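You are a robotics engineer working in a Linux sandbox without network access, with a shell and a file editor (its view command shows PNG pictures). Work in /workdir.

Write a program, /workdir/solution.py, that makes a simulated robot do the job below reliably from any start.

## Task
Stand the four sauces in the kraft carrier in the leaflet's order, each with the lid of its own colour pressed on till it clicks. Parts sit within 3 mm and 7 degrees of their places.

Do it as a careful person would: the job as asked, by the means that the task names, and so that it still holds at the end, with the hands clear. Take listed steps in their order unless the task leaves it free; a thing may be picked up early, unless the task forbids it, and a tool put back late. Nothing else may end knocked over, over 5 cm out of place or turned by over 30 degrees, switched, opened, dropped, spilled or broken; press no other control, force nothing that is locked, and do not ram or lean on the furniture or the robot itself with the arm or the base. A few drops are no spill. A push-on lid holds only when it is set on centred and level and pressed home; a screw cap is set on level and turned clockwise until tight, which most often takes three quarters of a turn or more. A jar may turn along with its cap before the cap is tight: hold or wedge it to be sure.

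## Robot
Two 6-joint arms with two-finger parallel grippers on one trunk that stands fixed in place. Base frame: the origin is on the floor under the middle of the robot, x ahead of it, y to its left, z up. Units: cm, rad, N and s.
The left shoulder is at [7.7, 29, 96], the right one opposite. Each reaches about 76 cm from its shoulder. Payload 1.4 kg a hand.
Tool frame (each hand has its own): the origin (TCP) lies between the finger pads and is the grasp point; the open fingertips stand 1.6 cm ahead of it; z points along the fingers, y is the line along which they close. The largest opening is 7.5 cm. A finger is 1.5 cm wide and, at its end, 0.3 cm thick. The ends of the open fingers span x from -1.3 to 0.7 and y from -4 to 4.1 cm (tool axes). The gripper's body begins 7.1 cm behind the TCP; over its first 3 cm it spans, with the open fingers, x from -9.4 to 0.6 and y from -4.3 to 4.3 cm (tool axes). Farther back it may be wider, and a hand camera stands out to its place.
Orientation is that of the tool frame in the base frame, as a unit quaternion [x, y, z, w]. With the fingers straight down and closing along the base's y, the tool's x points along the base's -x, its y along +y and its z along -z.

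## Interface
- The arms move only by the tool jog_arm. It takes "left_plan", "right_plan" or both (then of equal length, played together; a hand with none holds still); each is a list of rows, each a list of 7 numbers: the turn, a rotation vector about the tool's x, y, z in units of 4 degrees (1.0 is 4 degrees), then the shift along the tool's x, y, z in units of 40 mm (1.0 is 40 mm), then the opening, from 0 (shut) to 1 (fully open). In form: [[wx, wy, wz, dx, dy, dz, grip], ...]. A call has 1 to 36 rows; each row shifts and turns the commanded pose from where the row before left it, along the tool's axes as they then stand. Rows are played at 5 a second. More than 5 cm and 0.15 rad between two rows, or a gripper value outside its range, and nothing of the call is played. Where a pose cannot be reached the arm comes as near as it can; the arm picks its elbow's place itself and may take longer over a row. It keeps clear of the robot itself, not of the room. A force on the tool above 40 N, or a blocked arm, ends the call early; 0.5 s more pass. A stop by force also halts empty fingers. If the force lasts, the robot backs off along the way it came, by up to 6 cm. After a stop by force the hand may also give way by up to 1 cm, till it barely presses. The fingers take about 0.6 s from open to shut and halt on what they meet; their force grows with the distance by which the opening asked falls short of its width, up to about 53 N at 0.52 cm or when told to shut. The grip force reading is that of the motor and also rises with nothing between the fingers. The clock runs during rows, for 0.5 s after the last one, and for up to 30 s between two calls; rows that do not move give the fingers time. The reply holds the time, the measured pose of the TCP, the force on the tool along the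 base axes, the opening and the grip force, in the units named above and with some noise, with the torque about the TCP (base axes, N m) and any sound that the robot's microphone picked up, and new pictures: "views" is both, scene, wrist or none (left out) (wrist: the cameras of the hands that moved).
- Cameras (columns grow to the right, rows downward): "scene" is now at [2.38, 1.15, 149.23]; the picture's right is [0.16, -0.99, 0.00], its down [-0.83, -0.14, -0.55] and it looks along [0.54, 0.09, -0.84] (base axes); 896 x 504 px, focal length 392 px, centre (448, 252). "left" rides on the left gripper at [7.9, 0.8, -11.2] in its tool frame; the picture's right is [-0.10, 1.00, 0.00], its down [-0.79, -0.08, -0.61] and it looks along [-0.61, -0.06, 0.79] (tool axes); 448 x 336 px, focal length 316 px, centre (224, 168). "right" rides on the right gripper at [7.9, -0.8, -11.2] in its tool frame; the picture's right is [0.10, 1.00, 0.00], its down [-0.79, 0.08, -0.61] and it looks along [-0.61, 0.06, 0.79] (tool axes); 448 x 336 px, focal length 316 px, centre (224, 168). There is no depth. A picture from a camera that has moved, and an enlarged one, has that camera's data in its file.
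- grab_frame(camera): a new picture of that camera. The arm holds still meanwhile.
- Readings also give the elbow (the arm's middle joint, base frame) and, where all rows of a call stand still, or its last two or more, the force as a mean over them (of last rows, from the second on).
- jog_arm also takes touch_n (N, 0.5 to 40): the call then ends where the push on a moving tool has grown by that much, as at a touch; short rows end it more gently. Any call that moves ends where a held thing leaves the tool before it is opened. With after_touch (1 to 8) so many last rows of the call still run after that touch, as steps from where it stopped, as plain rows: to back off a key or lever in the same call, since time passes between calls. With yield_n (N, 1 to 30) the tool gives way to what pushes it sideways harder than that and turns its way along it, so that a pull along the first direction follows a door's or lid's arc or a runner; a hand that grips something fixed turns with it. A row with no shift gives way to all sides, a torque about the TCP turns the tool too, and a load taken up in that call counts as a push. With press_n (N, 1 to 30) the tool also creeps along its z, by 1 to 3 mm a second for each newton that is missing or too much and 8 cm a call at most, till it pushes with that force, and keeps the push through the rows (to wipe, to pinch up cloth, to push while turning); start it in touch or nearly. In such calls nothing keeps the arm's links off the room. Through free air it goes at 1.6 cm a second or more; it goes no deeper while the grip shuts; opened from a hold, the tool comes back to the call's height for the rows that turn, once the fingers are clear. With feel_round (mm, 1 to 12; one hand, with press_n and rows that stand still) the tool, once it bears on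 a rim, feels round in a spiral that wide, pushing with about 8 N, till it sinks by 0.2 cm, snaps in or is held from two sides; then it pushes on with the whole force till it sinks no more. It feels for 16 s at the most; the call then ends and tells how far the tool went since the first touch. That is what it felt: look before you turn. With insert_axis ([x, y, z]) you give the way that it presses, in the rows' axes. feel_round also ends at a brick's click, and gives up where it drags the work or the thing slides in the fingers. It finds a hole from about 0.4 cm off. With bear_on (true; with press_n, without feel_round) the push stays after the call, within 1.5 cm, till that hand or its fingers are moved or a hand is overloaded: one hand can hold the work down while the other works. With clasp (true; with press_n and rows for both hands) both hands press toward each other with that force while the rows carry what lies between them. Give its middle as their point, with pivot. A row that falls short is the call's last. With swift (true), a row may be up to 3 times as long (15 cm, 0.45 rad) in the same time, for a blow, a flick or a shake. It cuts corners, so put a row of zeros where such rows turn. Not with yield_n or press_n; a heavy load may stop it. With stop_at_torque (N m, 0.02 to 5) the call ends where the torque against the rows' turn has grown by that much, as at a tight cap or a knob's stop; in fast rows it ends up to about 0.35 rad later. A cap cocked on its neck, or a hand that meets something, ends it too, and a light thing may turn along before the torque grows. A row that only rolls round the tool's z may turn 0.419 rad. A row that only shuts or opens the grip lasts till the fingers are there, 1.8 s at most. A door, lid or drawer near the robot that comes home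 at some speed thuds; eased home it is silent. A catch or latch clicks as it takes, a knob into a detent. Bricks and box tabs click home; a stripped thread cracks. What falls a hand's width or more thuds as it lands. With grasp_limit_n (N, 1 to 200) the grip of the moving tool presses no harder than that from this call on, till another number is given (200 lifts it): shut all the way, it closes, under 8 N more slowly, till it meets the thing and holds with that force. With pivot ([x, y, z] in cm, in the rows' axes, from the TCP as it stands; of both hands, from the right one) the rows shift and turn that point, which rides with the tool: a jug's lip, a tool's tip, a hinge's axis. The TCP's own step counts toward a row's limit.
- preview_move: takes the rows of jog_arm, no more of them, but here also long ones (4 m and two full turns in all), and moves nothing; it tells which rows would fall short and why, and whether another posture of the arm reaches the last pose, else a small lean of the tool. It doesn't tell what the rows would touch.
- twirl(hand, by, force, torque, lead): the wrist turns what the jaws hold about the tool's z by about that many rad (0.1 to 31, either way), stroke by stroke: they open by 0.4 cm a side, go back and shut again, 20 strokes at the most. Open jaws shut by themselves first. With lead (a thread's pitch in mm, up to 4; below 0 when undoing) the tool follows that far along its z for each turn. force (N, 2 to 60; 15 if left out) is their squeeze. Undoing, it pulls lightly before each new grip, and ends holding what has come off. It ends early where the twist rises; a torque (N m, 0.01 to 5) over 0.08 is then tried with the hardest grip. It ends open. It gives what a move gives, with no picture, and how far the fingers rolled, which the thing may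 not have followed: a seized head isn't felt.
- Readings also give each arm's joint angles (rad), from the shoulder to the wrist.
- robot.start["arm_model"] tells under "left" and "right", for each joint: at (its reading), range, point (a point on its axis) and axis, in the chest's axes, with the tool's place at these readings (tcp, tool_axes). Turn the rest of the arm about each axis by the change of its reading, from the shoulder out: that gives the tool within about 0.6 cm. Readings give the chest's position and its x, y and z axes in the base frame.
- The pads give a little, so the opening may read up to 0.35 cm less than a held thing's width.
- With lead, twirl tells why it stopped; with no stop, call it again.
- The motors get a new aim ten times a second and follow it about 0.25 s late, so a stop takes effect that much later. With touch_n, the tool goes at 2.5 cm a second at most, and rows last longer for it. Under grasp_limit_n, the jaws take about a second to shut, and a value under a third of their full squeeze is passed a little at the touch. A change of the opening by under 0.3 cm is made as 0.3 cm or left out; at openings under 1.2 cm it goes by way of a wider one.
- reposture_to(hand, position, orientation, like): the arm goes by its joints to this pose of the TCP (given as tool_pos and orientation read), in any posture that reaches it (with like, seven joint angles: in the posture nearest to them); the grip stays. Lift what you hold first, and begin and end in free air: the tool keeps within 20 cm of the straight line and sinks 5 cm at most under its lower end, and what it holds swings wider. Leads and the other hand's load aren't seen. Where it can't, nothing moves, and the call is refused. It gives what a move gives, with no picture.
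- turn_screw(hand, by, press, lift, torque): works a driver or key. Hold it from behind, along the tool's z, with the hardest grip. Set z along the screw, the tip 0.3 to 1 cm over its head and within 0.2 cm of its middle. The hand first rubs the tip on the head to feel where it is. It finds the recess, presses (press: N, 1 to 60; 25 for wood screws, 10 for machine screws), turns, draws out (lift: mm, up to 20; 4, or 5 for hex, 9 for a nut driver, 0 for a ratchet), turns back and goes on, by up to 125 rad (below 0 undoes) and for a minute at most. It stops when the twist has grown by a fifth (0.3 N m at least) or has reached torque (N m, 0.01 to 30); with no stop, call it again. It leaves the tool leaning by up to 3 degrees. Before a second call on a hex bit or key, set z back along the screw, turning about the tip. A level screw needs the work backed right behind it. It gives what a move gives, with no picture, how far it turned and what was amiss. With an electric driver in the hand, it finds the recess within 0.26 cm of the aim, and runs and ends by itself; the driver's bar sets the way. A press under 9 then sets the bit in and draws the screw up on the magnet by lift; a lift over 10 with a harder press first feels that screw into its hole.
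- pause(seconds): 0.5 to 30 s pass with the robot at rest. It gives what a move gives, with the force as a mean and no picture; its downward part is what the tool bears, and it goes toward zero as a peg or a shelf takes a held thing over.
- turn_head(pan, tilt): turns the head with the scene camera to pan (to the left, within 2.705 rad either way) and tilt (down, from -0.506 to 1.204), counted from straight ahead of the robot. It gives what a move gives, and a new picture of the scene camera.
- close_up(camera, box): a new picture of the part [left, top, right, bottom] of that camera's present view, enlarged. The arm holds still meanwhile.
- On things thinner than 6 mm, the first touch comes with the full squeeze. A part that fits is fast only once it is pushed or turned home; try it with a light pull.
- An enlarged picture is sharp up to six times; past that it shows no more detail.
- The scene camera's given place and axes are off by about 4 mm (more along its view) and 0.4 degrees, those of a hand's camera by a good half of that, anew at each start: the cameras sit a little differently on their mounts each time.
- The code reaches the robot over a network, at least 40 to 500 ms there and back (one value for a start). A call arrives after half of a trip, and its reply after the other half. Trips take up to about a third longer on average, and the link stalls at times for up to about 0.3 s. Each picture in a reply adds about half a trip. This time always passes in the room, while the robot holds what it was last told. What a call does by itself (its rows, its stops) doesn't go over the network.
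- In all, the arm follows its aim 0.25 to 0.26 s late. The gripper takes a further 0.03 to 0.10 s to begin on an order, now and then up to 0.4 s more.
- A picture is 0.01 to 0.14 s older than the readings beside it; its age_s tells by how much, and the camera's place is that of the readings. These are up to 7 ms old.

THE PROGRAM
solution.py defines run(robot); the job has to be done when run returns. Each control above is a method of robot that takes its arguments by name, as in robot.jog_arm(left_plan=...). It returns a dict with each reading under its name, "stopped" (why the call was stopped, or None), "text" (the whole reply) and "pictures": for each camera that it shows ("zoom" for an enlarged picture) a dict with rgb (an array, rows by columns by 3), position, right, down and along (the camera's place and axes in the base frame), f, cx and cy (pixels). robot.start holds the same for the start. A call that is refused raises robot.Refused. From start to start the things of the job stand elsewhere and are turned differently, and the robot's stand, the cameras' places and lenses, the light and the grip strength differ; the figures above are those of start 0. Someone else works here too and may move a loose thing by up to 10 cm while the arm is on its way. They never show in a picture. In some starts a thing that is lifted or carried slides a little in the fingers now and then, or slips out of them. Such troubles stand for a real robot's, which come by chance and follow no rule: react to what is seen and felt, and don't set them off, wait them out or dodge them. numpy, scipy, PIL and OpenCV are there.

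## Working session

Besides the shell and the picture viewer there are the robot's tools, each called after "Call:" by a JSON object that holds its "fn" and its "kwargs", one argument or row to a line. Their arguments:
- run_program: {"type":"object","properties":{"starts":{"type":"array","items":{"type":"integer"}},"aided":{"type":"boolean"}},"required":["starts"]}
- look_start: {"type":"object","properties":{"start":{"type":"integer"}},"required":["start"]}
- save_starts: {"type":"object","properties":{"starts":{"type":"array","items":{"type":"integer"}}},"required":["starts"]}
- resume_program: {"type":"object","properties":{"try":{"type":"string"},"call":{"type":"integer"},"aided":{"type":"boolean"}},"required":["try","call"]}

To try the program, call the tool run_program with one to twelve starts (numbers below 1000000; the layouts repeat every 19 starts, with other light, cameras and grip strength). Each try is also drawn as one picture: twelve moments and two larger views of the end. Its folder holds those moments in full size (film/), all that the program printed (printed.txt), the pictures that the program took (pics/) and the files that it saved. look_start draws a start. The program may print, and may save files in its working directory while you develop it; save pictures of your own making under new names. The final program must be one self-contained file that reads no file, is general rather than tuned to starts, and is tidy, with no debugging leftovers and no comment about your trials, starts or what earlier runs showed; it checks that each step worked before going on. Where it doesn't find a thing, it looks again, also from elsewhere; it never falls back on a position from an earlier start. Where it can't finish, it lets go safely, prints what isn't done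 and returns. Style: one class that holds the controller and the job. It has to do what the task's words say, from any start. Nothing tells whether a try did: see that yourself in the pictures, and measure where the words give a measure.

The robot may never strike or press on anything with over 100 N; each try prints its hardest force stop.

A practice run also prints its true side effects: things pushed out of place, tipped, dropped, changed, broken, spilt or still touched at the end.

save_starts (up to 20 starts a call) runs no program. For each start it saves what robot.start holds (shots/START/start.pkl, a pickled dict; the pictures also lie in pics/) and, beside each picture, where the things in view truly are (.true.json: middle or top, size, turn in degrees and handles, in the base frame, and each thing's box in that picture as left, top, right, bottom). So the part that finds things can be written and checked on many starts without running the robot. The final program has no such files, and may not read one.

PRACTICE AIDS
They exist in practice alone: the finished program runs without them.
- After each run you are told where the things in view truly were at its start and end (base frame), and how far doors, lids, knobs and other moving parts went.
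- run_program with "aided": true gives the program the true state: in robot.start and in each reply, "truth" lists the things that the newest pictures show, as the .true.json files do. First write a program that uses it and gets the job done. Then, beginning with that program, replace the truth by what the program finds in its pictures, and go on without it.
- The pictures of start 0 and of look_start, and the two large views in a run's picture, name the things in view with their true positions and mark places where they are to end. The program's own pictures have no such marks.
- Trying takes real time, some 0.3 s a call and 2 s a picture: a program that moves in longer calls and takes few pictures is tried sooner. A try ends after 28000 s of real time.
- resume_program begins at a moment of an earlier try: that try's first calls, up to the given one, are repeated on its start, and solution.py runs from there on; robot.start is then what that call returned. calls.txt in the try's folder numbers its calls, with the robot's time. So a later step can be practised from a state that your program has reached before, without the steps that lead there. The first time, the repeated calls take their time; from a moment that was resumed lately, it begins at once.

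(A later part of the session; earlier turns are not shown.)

View /workdir/pics/m4.png

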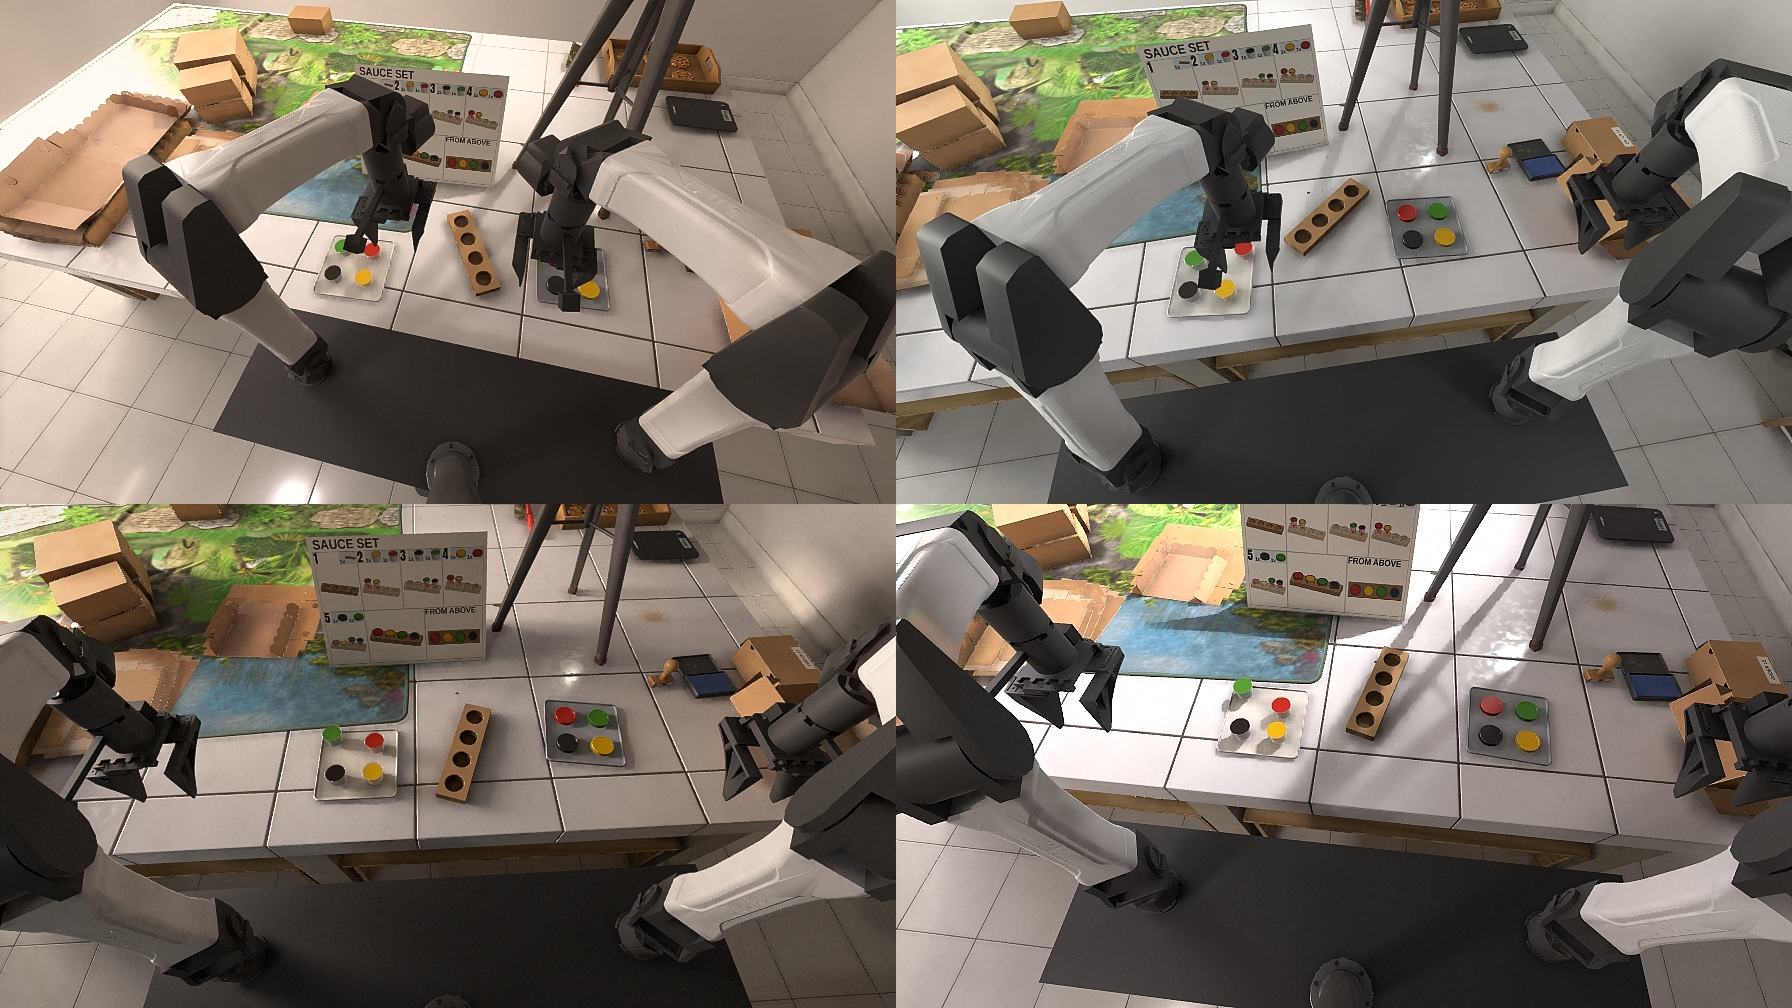

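View /workdir/pics/m8.png

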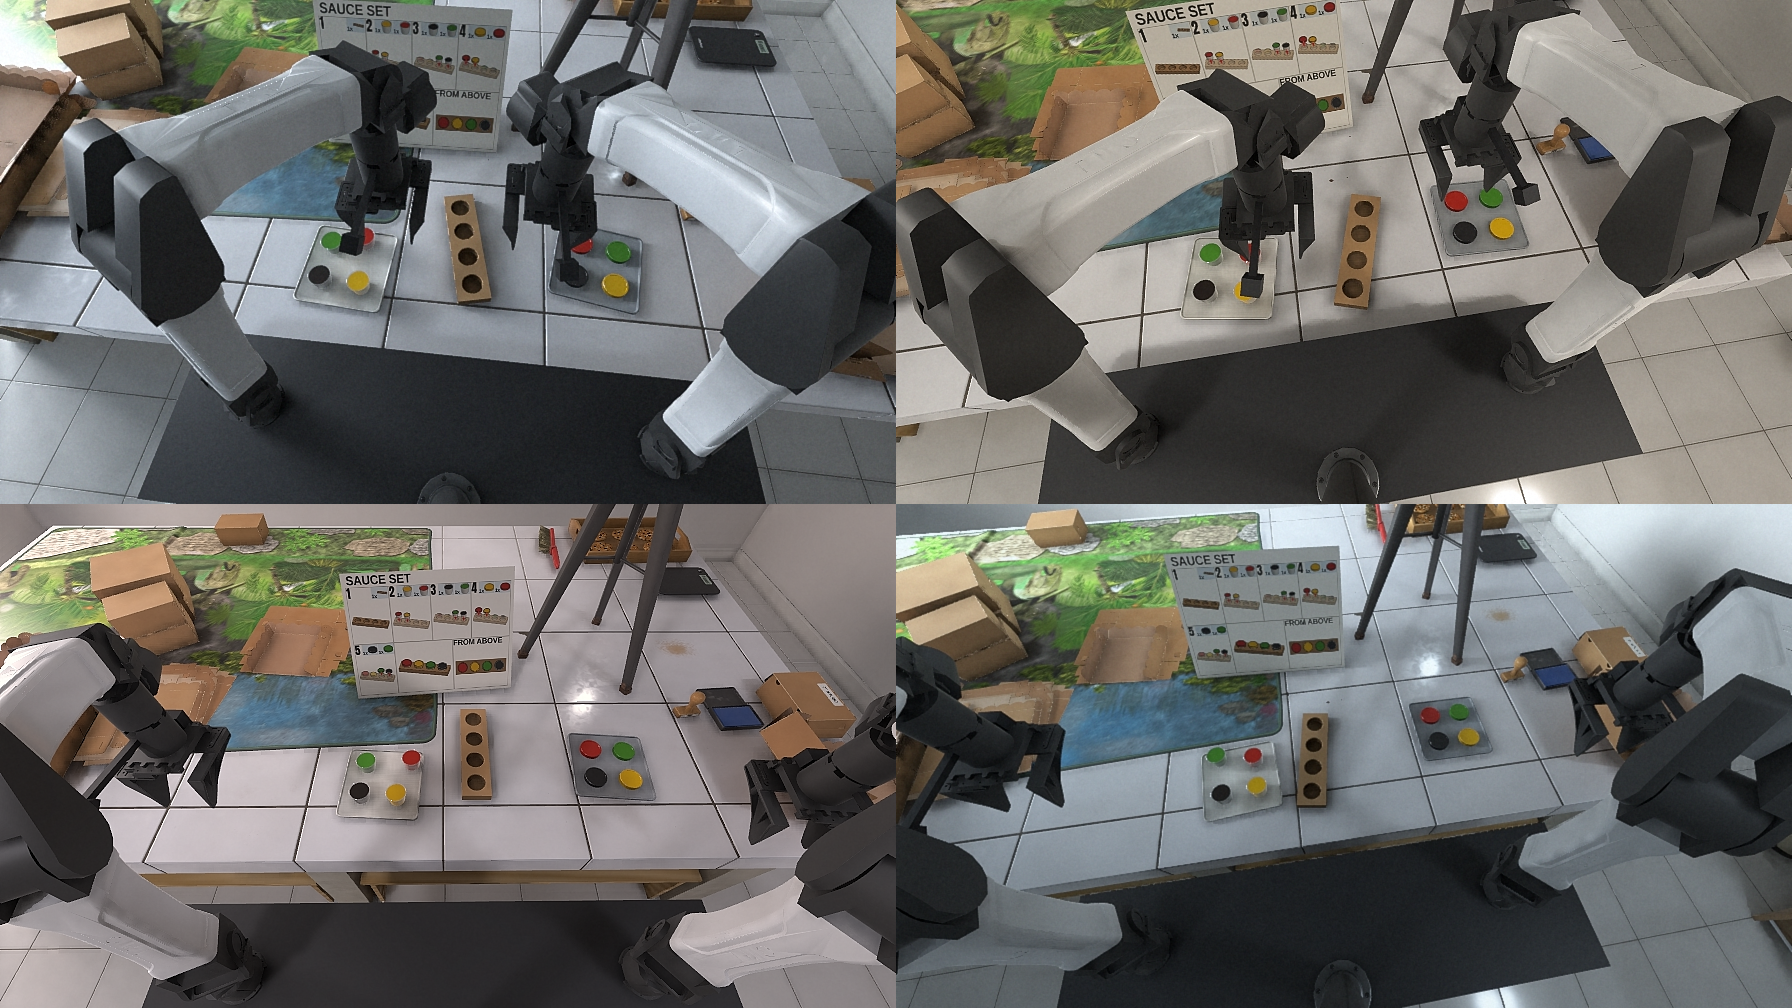

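Call:
{"fn": "look_start", "kwargs": {
  "start": 6
}}

```text
time: 0.0
left_tool_pos: [28.54, 42.68, 97.59]
left_orientation: [-0.006, 1.0, 0.006, -0.013]
left_ft_force: [0.5, -0.2, 0.5]
left_moment: [0.0, 0.01, 0.01]
left_grip_width: 7.5
left_gripper_force: 0.0
left_joint angles: [-0.429, 0.115, 0.0, 1.726, 1.319, 1.592, -0.417]
left_elbow: [10.62, 32.09, 122.2]
right_tool_pos: [23.21, -49.64, 97.75]
right_orientation: [0.007, 1.0, 0.003, -0.009]
right_ft_force: [1.2, 0.5, 0.5]
right_moment: [0.03, 0.0, -0.01]
right_grip_width: 7.5
right_gripper_force: 0.1
right_joint angles: [-0.735, 0.093, 0.0, 1.742, 1.325, 1.578, -0.721]
right_elbow: [9.29, -33.0, 122.32]
chest position: [0.01, 0.01, 95.99]
chest axes: [[1.0, -0.0002, 0.0], [0.0002, 1.0, 0.0], [0.0, 0.0, 1.0]]
head pan, tilt: [-0.058, 1.03]
pictures: runs/002_start6/pics/000_scene.png, runs/002_start6/pics/000_right.png, runs/002_start6/pics/000_left.png
```

```bash
cd /workdir; cat > solution.py <<'E'
import numpy as np, pickle
from PIL import Image
def proj(p,X):
    d=np.array(X)-p['position']; z=d@p['along']
    return p['cx']+p['f']*(d@p['right'])/z, p['cy']+p['f']*(d@p['down'])/z
def run(robot):
    print(dir(robot))
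    r=robot.turn_head(pan=0.0,tilt=0.85)
    print(r['text'])
    p=r['pictures']['scene']
    T={t['name']:t for t in robot.start['truth']} if isinstance(robot.start['truth'],list) else robot.start['truth']
    print(T.keys())
    u,v=proj(p,[80,3,88])
    r=robot.close_up(camera='scene',box=[int(u-130),int(v-80),int(u+130),int(v+80)])
    print(r['text']); print({k:v for k,v in r['pictures']['zoom'].items() if k!='rgb'}, r['pictures']['zoom']['rgb'].shape)
    for n in ['kraft cup carrier','white cup tray','grey lid tray']:
        u,v=proj(p,T[n]['centre'])
        r=robot.close_up(camera='scene',box=[int(u-75),int(v-55),int(u+75),int(v+55)])
        print({k:v for k,v in r['pictures']['zoom'].items() if k!='rgb'}, r['pictures']['zoom']['rgb'].shape)
E
```

```text
(no output)
```

Call:
{"fn": "run_program", "kwargs": {
  "starts": [6],
  "aided": true
}}

```text
start 6: the program ran to its end; ended at 2 s after 5 calls; force stops 0; side effects: none; picture: runs/003_start6/film.png
truly, at the start (base frame, cm): kraft cup carrier middle [46.6, -6.6, 77.0], turned 161.0 degrees; red chilli sauce portion middle [48.8, 14.0, 78.1], turned -90.0 degrees; yellow mustard sauce portion middle [40.8, 14.0, 78.1], turned -90.0 degrees; green herb sauce portion middle [51.3, 23.9, 78.1], turned 102.0 degrees; black soy sauce portion middle [40.8, 22.0, 78.1], turned -90.0 degrees; red sauce lid middle [55.3, -31.9, 76.9], turned -99.0 degrees; yellow sauce lid middle [46.2, -38.6, 76.9], turned -99.0 degrees; green sauce lid middle [54.1, -39.8, 76.9], turned -99.0 degrees; black sauce lid middle [47.4, -30.7, 76.9], turned -99.0 degrees; scalloped lunch box right front flap middle [32.2, -68.7, 89.9], turned to 82.6 degrees (shut 0.0, open 90.0); scalloped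 lunch box front wall middle [41.3, -65.2, 91.3], turned to 71.9 degrees (shut 0.0, open 90.0); scalloped lunch box right wall middle [31.5, -72.9, 84.5], turned to 69.4 degrees (shut 0.0, open 90.0); scalloped lunch box left front flap middle [50.6, -67.9, 90.0], turned to 82.5 degrees (shut 0.0, open 90.0); white cup tray middle [44.8, 18.0, 76.4], turned -90.0 degrees; grey lid tray middle [50.7, -35.3, 76.4], turned -99.0 degrees; scalloped lunch box left wall middle [51.8, -72.1, 84.5], turned to 69.0 degrees (shut 0.0, open 90.0)
truly, at the end (base frame, cm): kraft cup carrier middle [46.6, -6.6, 77.0], turned 161.0 degrees; red chilli sauce portion middle [48.8, 14.0, 78.1], turned -90.0 degrees; yellow mustard sauce portion middle [40.8, 14.0, 78.1], turned -90.0 degrees; green herb sauce portion middle [51.3, 23.9, 78.1], turned 102.0 degrees; black soy sauce portion middle [40.8, 22.0, 78.1], turned -90.0 degrees; red sauce lid middle [55.3, -31.9, 76.9], turned -99.0 degrees; yellow sauce lid middle [46.2, -38.6, 76.9], turned -99.0 degrees; green sauce lid middle [54.1, -39.8, 76.9], turned -99.0 degrees; black sauce lid middle [47.4, -30.7, 76.9], turned -99.0 degrees; scalloped lunch box right front flap middle [32.2, -68.7, 89.9], turned to 82.6 degrees (shut 0.0, open 90.0); scalloped lunch box front wall middle [41.3, -65.2, 91.3], turned to 71.9 degrees (shut 0.0, open 90.0); scalloped lunch box right wall middle [31.5, -72.9, 84.5], turned to 69.4 degrees (shut 0.0, open 90.0); scalloped lunch box left front flap middle [50.6, -67.9, 90.0], turned to 82.5 degrees (shut 0.0, open 90.0); white cup tray middle [44.8, 18.0, 76.4], turned -90.0 degrees; grey lid tray middle [50.7, -35.3, 76.4], turned -99.0 degrees; scalloped lunch box left wall middle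 [51.8, -72.1, 84.5], turned to 69.0 degrees (shut 0.0, open 90.0)
truly, parts that move: scalloped lunch box right front flap turns from 0 (shut) to 90 (open) degrees: 82.6 at the start, 82.6 to 82.6 on the way, 82.6 at the end; scalloped lunch box front wall turns from 0 (shut) to 90 (open) degrees: 71.9 at the start, 71.9 to 71.9 on the way, 71.9 at the end; scalloped lunch box right wall turns from 0 (shut) to 90 (open) degrees: 69.4 at the start, 69.4 to 69.4 on the way, 69.4 at the end; scalloped lunch box left front flap turns from 0 (shut) to 90 (open) degrees: 82.5 at the start, 82.5 to 82.5 on the way, 82.5 at the end; scalloped lunch box left wall turns from 0 (shut) to 90 (open) degrees: 69 at the start, 69 to 69 on the way, 69 at the end
s__', '__le__', '__lt__', '__module__', '__ne__', '__new__', '__reduce__', '__reduce_ex__', '__repr__', '__setattr__', '__sizeof__', '__static_attributes__', '__str__', '__subclasshook__', '__weakref__', '_answer', '_n', 'start']
time: 1.2
left_tool_pos: [28.53, 42.68, 97.59]
left_orientation: [-0.006, 1.0, 0.006, -0.013]
left_ft_force: [0.4, 0.0, -0.5]
left_moment: [-0.01, 0.02, 0.0]
left_grip_width: 7.5
left_gripper_force: 0.1
left_joint angles: [-0.429, 0.115, 0.0, 1.726, 1.319, 1.593, -0.417]
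left_elbow: [10.62, 32.09, 122.2]
right_tool_pos: [23.21, -49.63, 97.75]
right_orientation: [0.006, 1.0, 0.003, -0.009]
right_ft_force: [0.6, 0.3, 0.4]
right_moment: [-0.02, 0.03, -0.03]
right_grip_width: 7.5
right_gripper_force: 0.0
right_joint angles: [-0.735, 0.093, 0.0, 1.742, 1.325, 1.578, -0.721]
right_elbow: [9.29, -33.0, 122.32]
chest position: [0.01, 0.01, 95.99]
chest axes: [[1.0, 0.0, 0.0], [0.0, 1.0, 0.0], [0.0, 0.0, 1.0]]
head pan, tilt: [-0.002, 0.85]
dict_keys(['kraft cup carrier', 'red chilli sauce portion', 'yellow mustard sauce portion', 'green herb sauce portion', 'black soy sauce portion', 'red sauce lid', 'yellow sauce lid', 'green sauce lid', 'black sauce lid', 'scalloped lunch box right front flap', 'scalloped lunch box front wall', 'scalloped lunch box right wall', 'scalloped lunch box left front flap', 'white cup tray', 'grey lid tray', 'scalloped lunch box left wall'])
3.15 times; it has an f, cx and cy of its own
{'position': array([ 3.300e+00, -1.000e-02,  1.503e+02]), 'right': array([-0.0016, -1.    ,  0.    ]), 'down': array([-0.7511,  0.0012, -0.6601]), 'along': array([ 0.6601, -0.0011, -0.7511]), 'f': 1152.7, 'cx': 485.8, 'cy': 447.3, 'age_s': 0.023} (504, 896, 3)
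{'position': array([ 3.300e+00, -1.000e-02,  1.503e+02]), 'right': array([-0.0016, -1.    ,  0.    ]), 'down': array([-0.7511,  0.0012, -0.6601]), 'along': array([ 0.6601, -0.0011, -0.7511]), 'f': 1676.6, 'cx': 319.7, 'cy': -64.1, 'age_s': 0.037} (504, 896, 3)
{'position': array([ 3.300e+00, -1.000e-02,  1.503e+02]), 'right': array([-0.0016, -1.    ,  0.    ]), 'down': array([-0.7511,  0.0012, -0.6601]), 'along': array([ 0.6601, -0.0011, -0.7511]), 'f': 1676.6, 'cx': 814.5, 'cy': -100.8, 'age_s': 0.041} (504, 896, 3)
{'position': array([ 3.300e+00, -1.000e-02,  1.503e+02]), 'right': array([-0.0016, -1.    ,  0.    ]), 'down': array([-0.7511,  0.0012, -0.6601]), 'along': array([ 0.6601, -0.0011, -0.7511]), 'f': 1676.6, 'cx': -230.1, 'cy': 0.0, 'age_s': 0.035} (504, 896, 3)
```

```bash
cd /workdir; ls -R runs/003_start6; cat runs/003_start6/calls.txt
```

```text
runs/003_start6:
calls.txt
film
film.png
pics
printed.txt
solution.py

runs/003_start6/film:
00_0s.png
01_0s.png
02_0s.png
03_1s.png
04_1s.png
05_1s.png
06_1s.png
07_1s.png
08_1s.png
09_2s.png
10_2s.png
11_2s.png

runs/003_start6/pics:
000_left.json
000_left.png
000_right.json
000_right.png
000_scene.json
000_scene.png
001_scene.json
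001_scene.png
002_zoom.json
002_zoom.png
003_zoom.json
003_zoom.png
004_zoom.json
004_zoom.png
005_zoom.json
005_zoom.png
1 1.2 s turn_head
2 1.4 s close_up
3 1.6 s close_up
4 1.7 s close_up
5 1.9 s close_up
```

View /workdir/runs/002_start6/pics/000_scene.png

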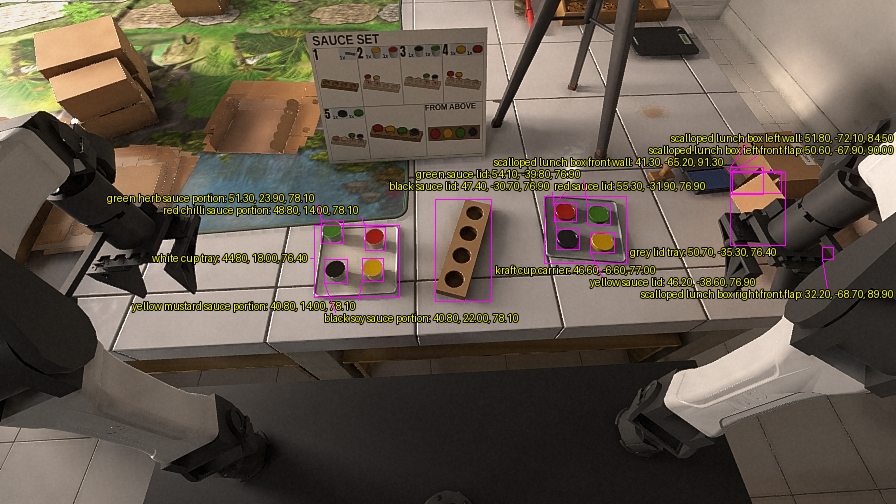

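View /workdir/runs/003_start6/pics/002_zoom.png

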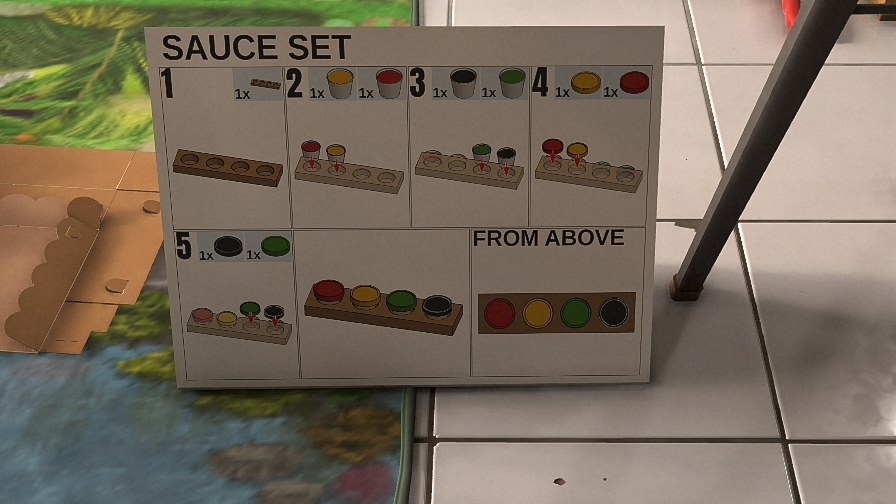

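View /workdir/runs/003_start6/pics/003_zoom.png

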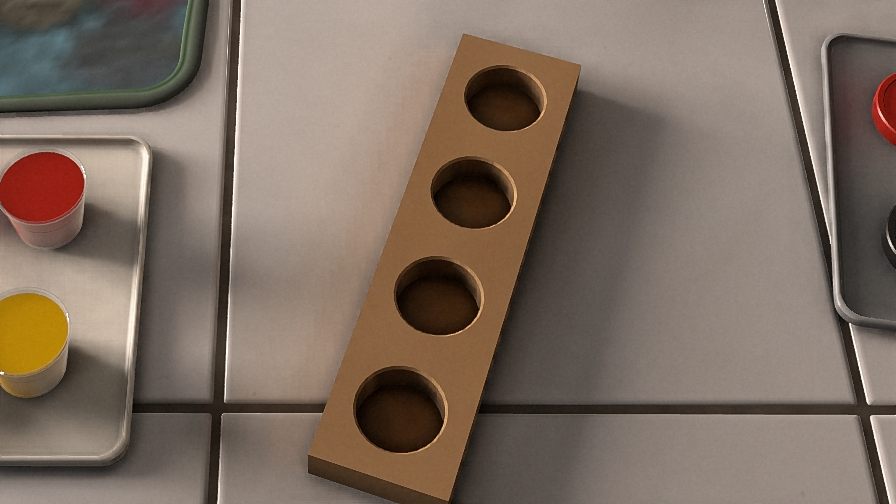

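View /workdir/runs/003_start6/pics/004_zoom.png

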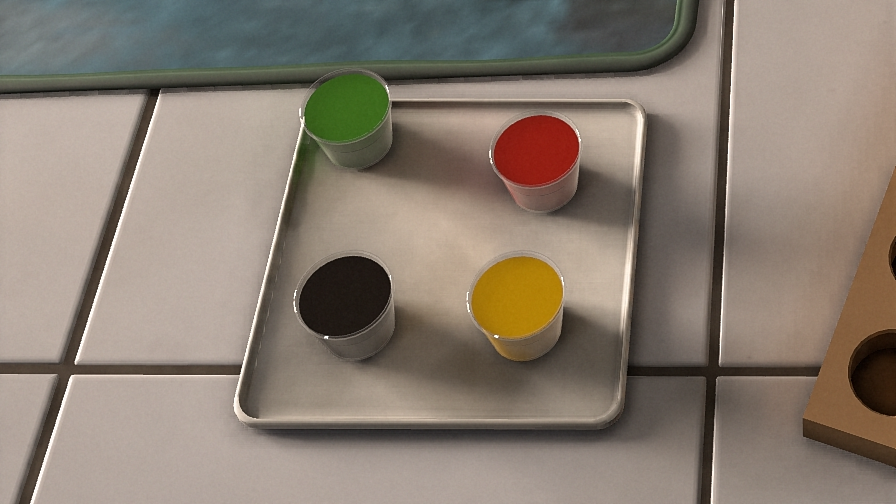

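View /workdir/runs/003_start6/pics/005_zoom.png

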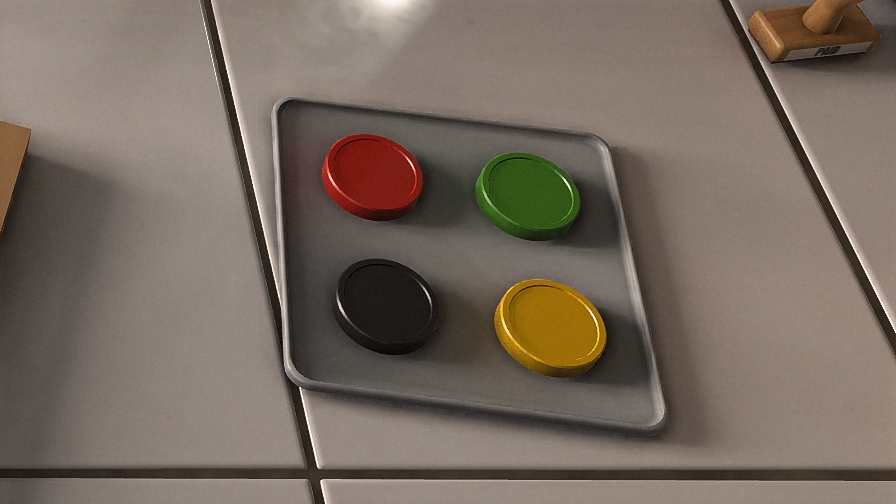

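View /workdir/runs/003_start6/film.png

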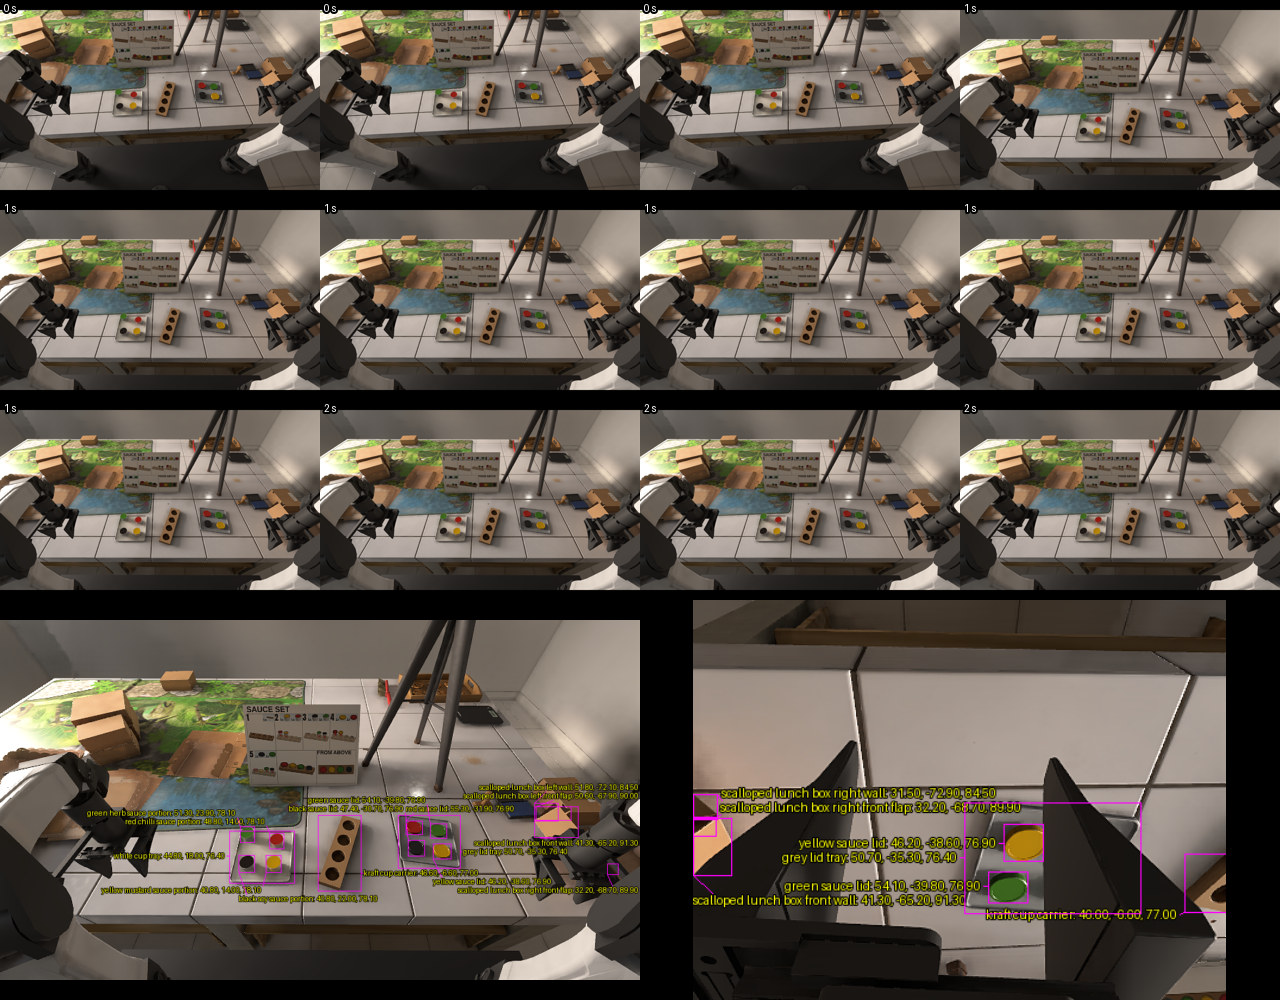

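```bash
mkdir -p /workdir/dev; cd /workdir/dev; cat > kin.py <<'E'
import numpy as np, pickle, json
from scipy.spatial.transform import Rotation as Rot
def load(s): return pickle.load(open(f'/workdir/shots/{s}/start.pkl','rb'))
def truth(s):
    T={}
    for c in ('scene','left','right'):
        for t in json.load(open(f'/workdir/shots/{s}/pics/000_{c}.true.json'))['things']: T[t['name']]=t
    return T
def rot(v): return Rot.from_rotvec(v).as_matrix()
class Arm:
    def __init__(s,start,hand):
        m=start['arm_model'][hand]; k=[0,1,3,4,5,6]
        s.at=np.array(m['at'])[k]; s.rng=np.array(m['range'])[k]
        s.pt=np.array(m['point'])[k]+np.array(start['chest position']); s.ax=np.array(m['axis'])[k]
        s.ax/=np.linalg.norm(s.ax,axis=1)[:,None]
        s.tcp=np.array(m['tcp'])+np.array(start['chest position']); s.R0=np.array(m['tool_axes']).T
    def fk(s,q):
        R=np.eye(3);t=np.zeros(3);P=[];A=[]
        for i in range(6):
            p=R@s.pt[i]+t;a=R@s.ax[i];P.append(p);A.append(a)
            Q=rot(a*(q[i]-s.at[i]));R=Q@R;t=Q@(t-p)+p
        return R@s.tcp+t,R@s.R0,np.array(P),np.array(A)
    def ik(s,p,R,q0=None):
        q=s.at.copy() if q0 is None else np.array(q0)
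        for it in range(60):
            x,Q,P,A=s.fk(q)
            e=np.r_[p-x,20*Rot.from_matrix(R@Q.T).as_rotvec()]
            if np.linalg.norm(e)<0.01:break
            J=np.vstack([np.cross(A,x-P).T,20*A.T])
            d=np.linalg.solve(J.T@J+1.0*np.eye(6),J.T@e)
            d*=min(1,0.4/np.abs(d).max())
            q=np.clip(q+d,s.rng[:,0],s.rng[:,1])
        return q,np.linalg.norm(e)
def toolR(head,tilt):
    return rot([0,0,head])@rot([0,np.pi-tilt,0])
E
cat > t1.py <<'E'
from kin import *
d=load(0)
for h in('left','right'):
    a=Arm(d,h);x,R,P,A=a.fk(a.at)
    print(h,np.linalg.norm(P[2]-P[1]),np.linalg.norm(P[3]-P[2]),[np.round(R.T@(P[i]-x),2) for i in(3,4,5)],np.round(R.T@A[5],3))
a=Arm(d,'left')
print(toolR(0,0.3))
for tilt in(-20,-10,0,10,20,25,30,35,40,45):
    row=[]
    for psi in(0,30,60,90,110):
        best=0;q=None
        for r in np.arange(40,76,0.5):
            q,e=a.ik(np.array([6+r,30,79.5]),toolR(np.radians(psi),np.radians(tilt)),q)
            if e<0.1 and q[2]<2.85:best=r
        row.append(best)
    print(tilt,row)
for s in range(19):
    T=truth(s);c=T['kraft cup carrier'];y=np.radians(c['yaw']);H=[np.array(c['centre'][:2])+k*6.2*np.array([np.cos(y),np.sin(y)]) for k in(-1.5,-.5,.5,1.5)]
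    print(s,c['centre'][:2],c['yaw'],'L',[round(np.linalg.norm(h-[6,30])) for h in H],'R',[round(np.linalg.norm(h-[6,-30])) for h in H],
      'cups',[round(np.linalg.norm(np.array(t['centre'][:2])-[6,30])) for n,t in T.items() if 'portion' in n],'lids',[round(np.linalg.norm(np.array(t['centre'][:2])-[6,-30])) for n,t in T.items() if 'sauce lid' in n])
E
python3 t1.py
```

```text
left 26.40317215790557 25.228551286191607 [array([ -4.34,  -0.11, -24.03]), array([ -7.83,  -1.97, -16.63]), array([ -4.4,   0. , -13.1])] [ 0. -0. -1.]
right 26.40294491150561 25.223552485722543 [array([ -4.36,  -0.06, -24.03]), array([ -7.76,  -2.07, -16.62]), array([-4.40e+00, -1.00e-02, -1.31e+01])] [0. 0. 1.]
[[-0.95533649  0.          0.29552021]
 [ 0.          1.          0.        ]
 [-0.29552021  0.         -0.95533649]]
-20 [0, np.float64(41.0), np.float64(45.5), np.float64(52.0), np.float64(56.5)]
-10 [np.float64(44.5), np.float64(45.5), np.float64(48.0), np.float64(52.5), np.float64(55.5)]
0 [np.float64(48.5), np.float64(49.0), np.float64(50.5), np.float64(53.0), np.float64(54.5)]
10 [np.float64(53.0), np.float64(53.0), np.float64(53.0), np.float64(53.0), np.float64(53.0)]
20 [np.float64(57.0), np.float64(56.5), np.float64(55.0), np.float64(53.0), np.float64(51.0)]
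25 [np.float64(59.0), np.float64(58.5), np.float64(56.0), np.float64(52.5), np.float64(50.0)]
30 [np.float64(61.5), np.float64(60.0), np.float64(57.0), np.float64(52.5), np.float64(48.5)]
35 [np.float64(63.5), np.float64(62.0), np.float64(58.0), np.float64(52.0), 0]
40 [np.float64(65.5), np.float64(63.5), np.float64(59.0), np.float64(51.5), 0]
45 [np.float64(67.5), np.float64(65.5), np.float64(59.5), np.float64(51.0), 0]
0 [57.5, -0.3] -93.0 L [56, 58, 61, 65] R [65, 61, 58, 55] cups [40, 48, 40] lids [55, 45, 53, 47]
1 [47.6, -1.0] 29.0 L [49, 51, 53, 56] R [41, 48, 54, 60] cups [42, 31, 36, 29] lids [42, 34, 42, 34]
2 [44.8, 3.2] -3.0 L [40, 45, 50, 55] R [45, 49, 53, 58] cups [36, 28, 35, 27] lids [43, 34, 42, 36]
3 [40.1, -10.4] 1.0 L [48, 51, 55, 59] R [32, 37, 42, 48] cups [43, 37, 38, 32] lids [45, 37, 45, 37]
4 [43.9, 4.8] -151.0 L [50, 47, 44, 42] R [61, 54, 48, 42] cups [31, 23, 32, 24] lids [42, 33, 34]
5 [55.9, -5.2] -49.0 L [52, 58, 64, 70] R [54, 55, 57, 59] cups [44, 33, 41, 33] lids [48, 39, 47, 40]
6 [46.6, -6.6] 161.0 L [63, 58, 52, 46] R [53, 49, 45, 41] cups [46, 38, 46, 36] lids [49, 41, 49, 41]
7 [55.3, -2.3] -16.0 L [50, 56, 62, 68] R [50, 54, 59, 63] cups [43, 36, 46, 35] lids [48, 40, 48, 40]
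8 [41.8, 1.2] -167.0 L [52, 48, 44, 41] R [56, 50, 45, 40] cups [35, 26, 33, 25] lids [40, 30, 38, 32]
9 [35.9, -9.0] -17.0 L [42, 47, 52, 57] R [32, 35, 39, 43] cups [36, 28, 34, 26] lids [38, 31, 39, 30]
10 [52.9, -7.7] -1.0 L [53, 58, 63, 68] R [44, 49, 55, 60] cups [49, 40, 45, 37] lids [48, 41, 49, 40]
11 [42.5, -0.1] -9.0 L [40, 45, 50, 56] R [42, 45, 49, 54] cups [41, 34, 40, 31] lids [45, 38, 46, 37]
12 [49.6, -3.9] 142.0 L [65, 58, 52, 46] R [55, 52, 50, 48] cups [31, 38, 30] lids [43, 36, 44, 35]
13 [55.7, -0.8] 148.0 L [68, 62, 55, 49] R [62, 59, 56, 54] cups [50, 40, 45, 37] lids [53, 46, 54, 45]
14 [42.1, 2.8] 23.0 L [41, 44, 47, 50] R [40, 46, 52, 58] cups [38, 30, 37, 29] lids [43, 35, 43, 35]
15 [40.9, -7.0] -172.0 L [57, 53, 49, 46] R [50, 45, 39, 34] cups [38, 31, 36, 27] lids [39, 36, 42, 31]
16 [51.2, -2.5] -86.0 L [50, 54, 58, 62] R [58, 54, 52, 49] cups [38, 30, 37, 28] lids [44, 38, 46, 36]
17 [52.3, -7.2] 153.0 L [69, 62, 56, 50] R [58, 54, 50, 47] cups [47, 40, 45, 37] lids [50, 45, 53, 42]
18 [47.4, 3.0] -179.0 L [57, 52, 47, 42] R [61, 55, 51, 46] cups [36, 30, 36, 28] lids [43, 36, 44, 35]
```

```bash
cd /workdir/dev; cat > base0.py <<'E'
import numpy as np, pickle, time
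from scipy.spatial.transform import Rotation as Rot
np.set_printoptions(precision=2,suppress=True,linewidth=160)
def rot(v): return Rot.from_rotvec(v).as_matrix()
def rv(R): return Rot.from_matrix(R).as_rotvec()
def toolR(head,tilt): return rot([0,0,np.radians(head)])@rot([0,np.pi-np.radians(tilt),0])
def proj(p,X):
    d=np.array(X)-p['position']; z=d@p['along']
    return p['cx']+p['f']*(d@p['right'])/z, p['cy']+p['f']*(d@p['down'])/z
class B:
    def __init__(s,robot):
        s.robot=robot; s.r=robot.start; s.log=[]
        s.cmd={h:s.pose(h) for h in('left','right')}; s.g={'left':1,'right':1}
        s.T={t['name']:t for t in robot.start.get('truth',[])}
    def pose(s,h): return np.array(s.r[h+'_tool_pos']),Rot.from_quat(s.r[h+'_orientation']).as_matrix()
    def got(s,r,tag=''):
        if 'left_tool_pos' in r: s.r=r
        for t in r.get('truth',[]) or []: s.T[t['name']]=t
        s.log.append((tag,r)); return r
    def rows(s,h,p,R,step=3,ang=0.1,hold=1,n=None):
        p0,R0=s.cmd[h]; w=rv(R0.T@R)
        n=n or max(1,int(np.ceil(max(np.linalg.norm(p-p0)/step,np.linalg.norm(w)/ang))))
        out=[];Rk=R0
        for k in range(n):
            out.append([*(w/n/np.radians(4)),*(Rk.T@(p-p0)/n/4),s.g[h]]); Rk=Rk@rot(w/n)
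        s.cmd[h]=(np.array(p,float),R)
        return [[float(v) for v in r] for r in out]+[[0,0,0,0,0,0,s.g[h]]]*hold
    def go(s,h,p,R=None,step=3,hold=1,tag='',n=None,**kw):
        R=s.cmd[h][1] if R is None else R
        r=s.got(s.robot.jog_arm(**{h+'_plan':s.rows(h,np.array(p,float),R,step,hold=hold,n=n)},**kw),tag)
        s.show(h,tag); return r
    def show(s,h,tag=''):
        p,R=s.pose(h); c,C=s.cmd[h]
        print(f"{tag:10s} t={s.r['time']:.1f} cmd",c,'err',p-c,'rot',np.degrees(rv(R@C.T)),'F',s.r[h+'_ft_force'],'w',s.r[h+'_grip_width'],s.r[h+'_gripper_force'],s.r['stopped'] or '')
    def save(s): pickle.dump(s.log,open('log.pkl','wb'))
E
cat > e1.py <<'E'
def run(robot):
    b=B(robot); h='left'
    c=np.array(b.T['yellow mustard sauce portion']['centre'])
    b.go(h,c+[0,0,14],toolR(-25,0),tag='over')
    print(b.r['text'])
    for k in range(3): b.go(h,b.cmd[h][0],tag='zero')
    for ax in range(3):
        for d in [.1]*5+[-.1]*7:
            e=np.zeros(3);e[ax]=d
            b.go(h,b.cmd[h][0]+e,tag=f'ax{ax} {d}')
    for tilt in (0,15,30):
        b.go(h,c+[0,0,7],toolR(-25,tilt),tag=f'tilt{tilt}',views='both')
    p=b.r['pictures']['scene']; u,v=proj(p,b.pose(h)[0]+[-5,0,7])
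    b.got(robot.close_up(camera='scene',box=[int(u-100),int(v-70),int(u+100),int(v+70)]))
    r=b.got(robot.close_up(camera='left',box=[112,84,336,252])); print(r['text'],r.keys(),r['pictures']['zoom']['rgb'].shape)
    b.go(h,c+[0,0,12],toolR(-90,0),tag=f'side',views='both')
    p=b.r['pictures']['scene']; u,v=proj(p,b.pose(h)[0]+[0,0,7])
    b.got(robot.close_up(camera='scene',box=[int(u-100),int(v-70),int(u+100),int(v+70)]))
    b.save()
E
cat base0.py e1.py > ../solution.py
```

```text
(no output)
```

Call:
{"fn": "run_program", "kwargs": {
  "starts": [6],
  "aided": true
}}

```text
start 6: the program ran to its end; ended at 52 s after 47 calls; force stops 0; side effects: none; picture: runs/004_start6/film.png
truly, at the start (base frame, cm): kraft cup carrier middle [46.6, -6.6, 77.0], turned 161.0 degrees; red chilli sauce portion middle [48.8, 14.0, 78.1], turned -90.0 degrees; yellow mustard sauce portion middle [40.8, 14.0, 78.1], turned -90.0 degrees; green herb sauce portion middle [51.3, 23.9, 78.1], turned 102.0 degrees; black soy sauce portion middle [40.8, 22.0, 78.1], turned -90.0 degrees; red sauce lid middle [55.3, -31.9, 76.9], turned -99.0 degrees; yellow sauce lid middle [46.2, -38.6, 76.9], turned -99.0 degrees; green sauce lid middle [54.1, -39.8, 76.9], turned -99.0 degrees; black sauce lid middle [47.4, -30.7, 76.9], turned -99.0 degrees; scalloped lunch box right front flap middle [32.2, -68.7, 89.9], turned to 82.6 degrees (shut 0.0, open 90.0); scalloped lunch box front wall middle [41.3, -65.2, 91.3], turned to 71.9 degrees (shut 0.0, open 90.0); scalloped lunch box right wall middle [31.5, -72.9, 84.5], turned to 69.4 degrees (shut 0.0, open 90.0); scalloped lunch box left front flap middle [50.6, -67.9, 90.0], turned to 82.5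 degrees (shut 0.0, open 90.0); white cup tray middle [44.8, 18.0, 76.4], turned -90.0 degrees; grey lid tray middle [50.7, -35.3, 76.4], turned -99.0 degrees; scalloped lunch box left wall middle [51.8, -72.1, 84.5], turned to 69.0 degrees (shut 0.0, open 90.0)
truly, at the end (base frame, cm): kraft cup carrier middle [46.6, -6.6, 77.0], turned 161.0 degrees; red chilli sauce portion middle [48.8, 14.0, 78.1], turned -90.0 degrees; yellow mustard sauce portion middle [40.8, 14.0, 78.1], turned -90.0 degrees; green herb sauce portion middle [51.3, 23.9, 78.1], turned 102.0 degrees; black soy sauce portion middle [40.8, 22.0, 78.1], turned -90.0 degrees; red sauce lid middle [55.3, -31.9, 76.9], turned -99.0 degrees; yellow sauce lid middle [46.2, -38.6, 76.9], turned -99.0 degrees; green sauce lid middle [54.1, -39.8, 76.9], turned -99.0 degrees; black sauce lid middle [47.4, -30.7, 76.9], turned -99.0 degrees; white cup tray middle [44.8, 18.0, 76.4], turned -90.0 degrees; scalloped lunch box right front flap middle [32.2, -68.7, 89.9], turned to 82.6 degrees (shut 0.0, open 90.0); scalloped lunch box front wall middle [41.3, -65.2, 91.3], turned to 71.9 degrees (shut 0.0, open 90.0); scalloped lunch box right wall middle [31.5, -72.9, 84.5], turned to 69.4 degrees (shut 0.0, open 90.0); scalloped lunch box left front flap middle [50.6, -67.9, 90.0], turned to 82.5 degrees (shut 0.0, open 90.0); grey lid tray middle [50.7, -35.3, 76.4], turned -99.0 degrees; scalloped lunch box left wall middle [51.8, -72.1, 84.5], turned to 69.0 degrees (shut 0.0, open 90.0)
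truly, parts that move: scalloped lunch box right front flap turns from 0 (shut) to 90 (open) degrees: 82.6 at the start, 82.6 to 82.6 on the way, 82.6 at the end; scalloped lunch box front wall turns from 0 (shut) to 90 (open) degrees: 71.9 at the start, 71.9 to 71.9 on the way, 71.9 at the end; scalloped lunch box right wall turns from 0 (shut) to 90 (open) degrees: 69.4 at the start, 69.4 to 69.4 on the way, 69.4 at the end; scalloped lunch box left front flap turns from 0 (shut) to 90 (open) degrees: 82.5 at the start, 82.5 to 82.5 on the way, 82.5 at the end; scalloped lunch box left wall turns from 0 (shut) to 90 (open) degrees: 69 at the start, 69 to 69 on the way, 69 at the end
.7, -0.4] w 7.5 0.0 
ax1 -0.1   t=27.5 cmd [40.6 14.1 92.1] err [0.21 0.08 0.07] rot [ 0.12 -0.5  -0.41] F [0.8, 1.5, 0.0] w 7.5 0.0 
ax1 -0.1   t=28.5 cmd [40.6 14.  92.1] err [0.2  0.17 0.07] rot [ 0.12 -0.5  -0.41] F [0.1, 1.0, 1.0] w 7.5 0.0 
ax1 -0.1   t=29.5 cmd [40.6 13.9 92.1] err [0.19 0.24 0.07] rot [ 0.1  -0.61 -0.41] F [1.6, 0.7, 0.9] w 7.5 0.0 
ax1 -0.1   t=30.6 cmd [40.6 13.8 92.1] err [0.19 0.34 0.05] rot [ 0.12 -0.5  -0.29] F [-0.5, 2.0, -0.5] w 7.5 0.1 
ax2 0.1    t=31.6 cmd [40.6 13.8 92.2] err [ 0.18  0.34 -0.05] rot [ 0.12 -0.5  -0.18] F [-1.5, 1.9, -0.8] w 7.5 0.0 
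ax2 0.1    t=32.6 cmd [40.6 13.8 92.3] err [ 0.15  0.34 -0.14] rot [ 0.15 -0.39 -0.18] F [-3.2, 2.1, -1.9] w 7.5 0.1 
ax2 0.1    t=33.6 cmd [40.6 13.8 92.4] err [ 0.15  0.34 -0.23] rot [ 0.15 -0.39 -0.18] F [-4.3, 3.7, -2.5] w 7.5 0.1 
ax2 0.1    t=34.7 cmd [40.6 13.8 92.5] err [ 0.15  0.33 -0.31] rot [ 0.15 -0.39 -0.29] F [-2.7, 3.0, -2.1] w 7.5 0.0 
ax2 0.1    t=35.7 cmd [40.6 13.8 92.6] err [ 0.    0.38 -0.37] rot [ 0.31 -0.19 -0.29] F [-5.4, 3.6, -2.8] w 7.5 0.0 
ax2 -0.1   t=36.7 cmd [40.6 13.8 92.5] err [ 0.    0.37 -0.26] rot [ 0.31 -0.19 -0.29] F [-3.3, 3.2, -2.2] w 7.5 0.1 
ax2 -0.1   t=37.7 cmd [40.6 13.8 92.4] err [ 0.01  0.36 -0.16] rot [ 0.31 -0.19 -0.29] F [-2.0, 3.0, -1.3] w 7.5 0.0 
ax2 -0.1   t=38.8 cmd [40.6 13.8 92.3] err [ 0.03  0.34 -0.06] rot [ 0.2  -0.16 -0.29] F [-3.2, 2.7, -1.7] w 7.5 0.0 
ax2 -0.1   t=39.8 cmd [40.6 13.8 92.2] err [0.04 0.33 0.03] rot [ 0.2  -0.16 -0.29] F [-2.8, 1.6, -1.2] w 7.5 0.0 
ax2 -0.1   t=40.8 cmd [40.6 13.8 92.1] err [0.05 0.3  0.13] rot [ 0.17 -0.27 -0.29] F [-2.7, 1.4, -0.7] w 7.5 0.0 
ax2 -0.1   t=41.9 cmd [40.6 13.8 92. ] err [0.08 0.29 0.23] rot [ 0.17 -0.27 -0.29] F [0.0, 0.1, 0.4] w 7.5 0.0 
ax2 -0.1   t=42.9 cmd [40.6 13.8 91.9] err [0.08 0.28 0.32] rot [ 0.17 -0.27 -0.29] F [0.8, 0.9, 1.0] w 7.5 0.0 
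tilt0      t=44.3 cmd [40.8 14.  85.1] err [ 0.23 -0.03  1.17] rot [-0.09 -0.92 -0.18] F [-0.1, 1.1, 2.4] w 7.5 0.1 
tilt15     t=45.8 cmd [40.8 14.  85.1] err [-0.21  0.2  -0.64] rot [1.36 1.76 0.07] F [5.3, -2.7, 0.4] w 7.5 0.0 
tilt30     t=47.4 cmd [40.8 14.  85.1] err [-0.26  0.26 -0.77] rot [1.51 1.71 0.31] F [5.9, -3.0, -0.3] w 7.5 0.0 
2.00 times; it has an f, cx and cy of its own dict_keys(['stopped', 'text', '2.00 times; it has an f, cx and cy of its own', 'truth', 'pictures']) (336, 448, 3)
side       t=51.3 cmd [40.8 14.  90.1] err [-0.15 -0.09  0.31] rot [-1.86 -0.41  1.46] F [-7.4, 4.8, -1.7] w 7.5 0.0
```

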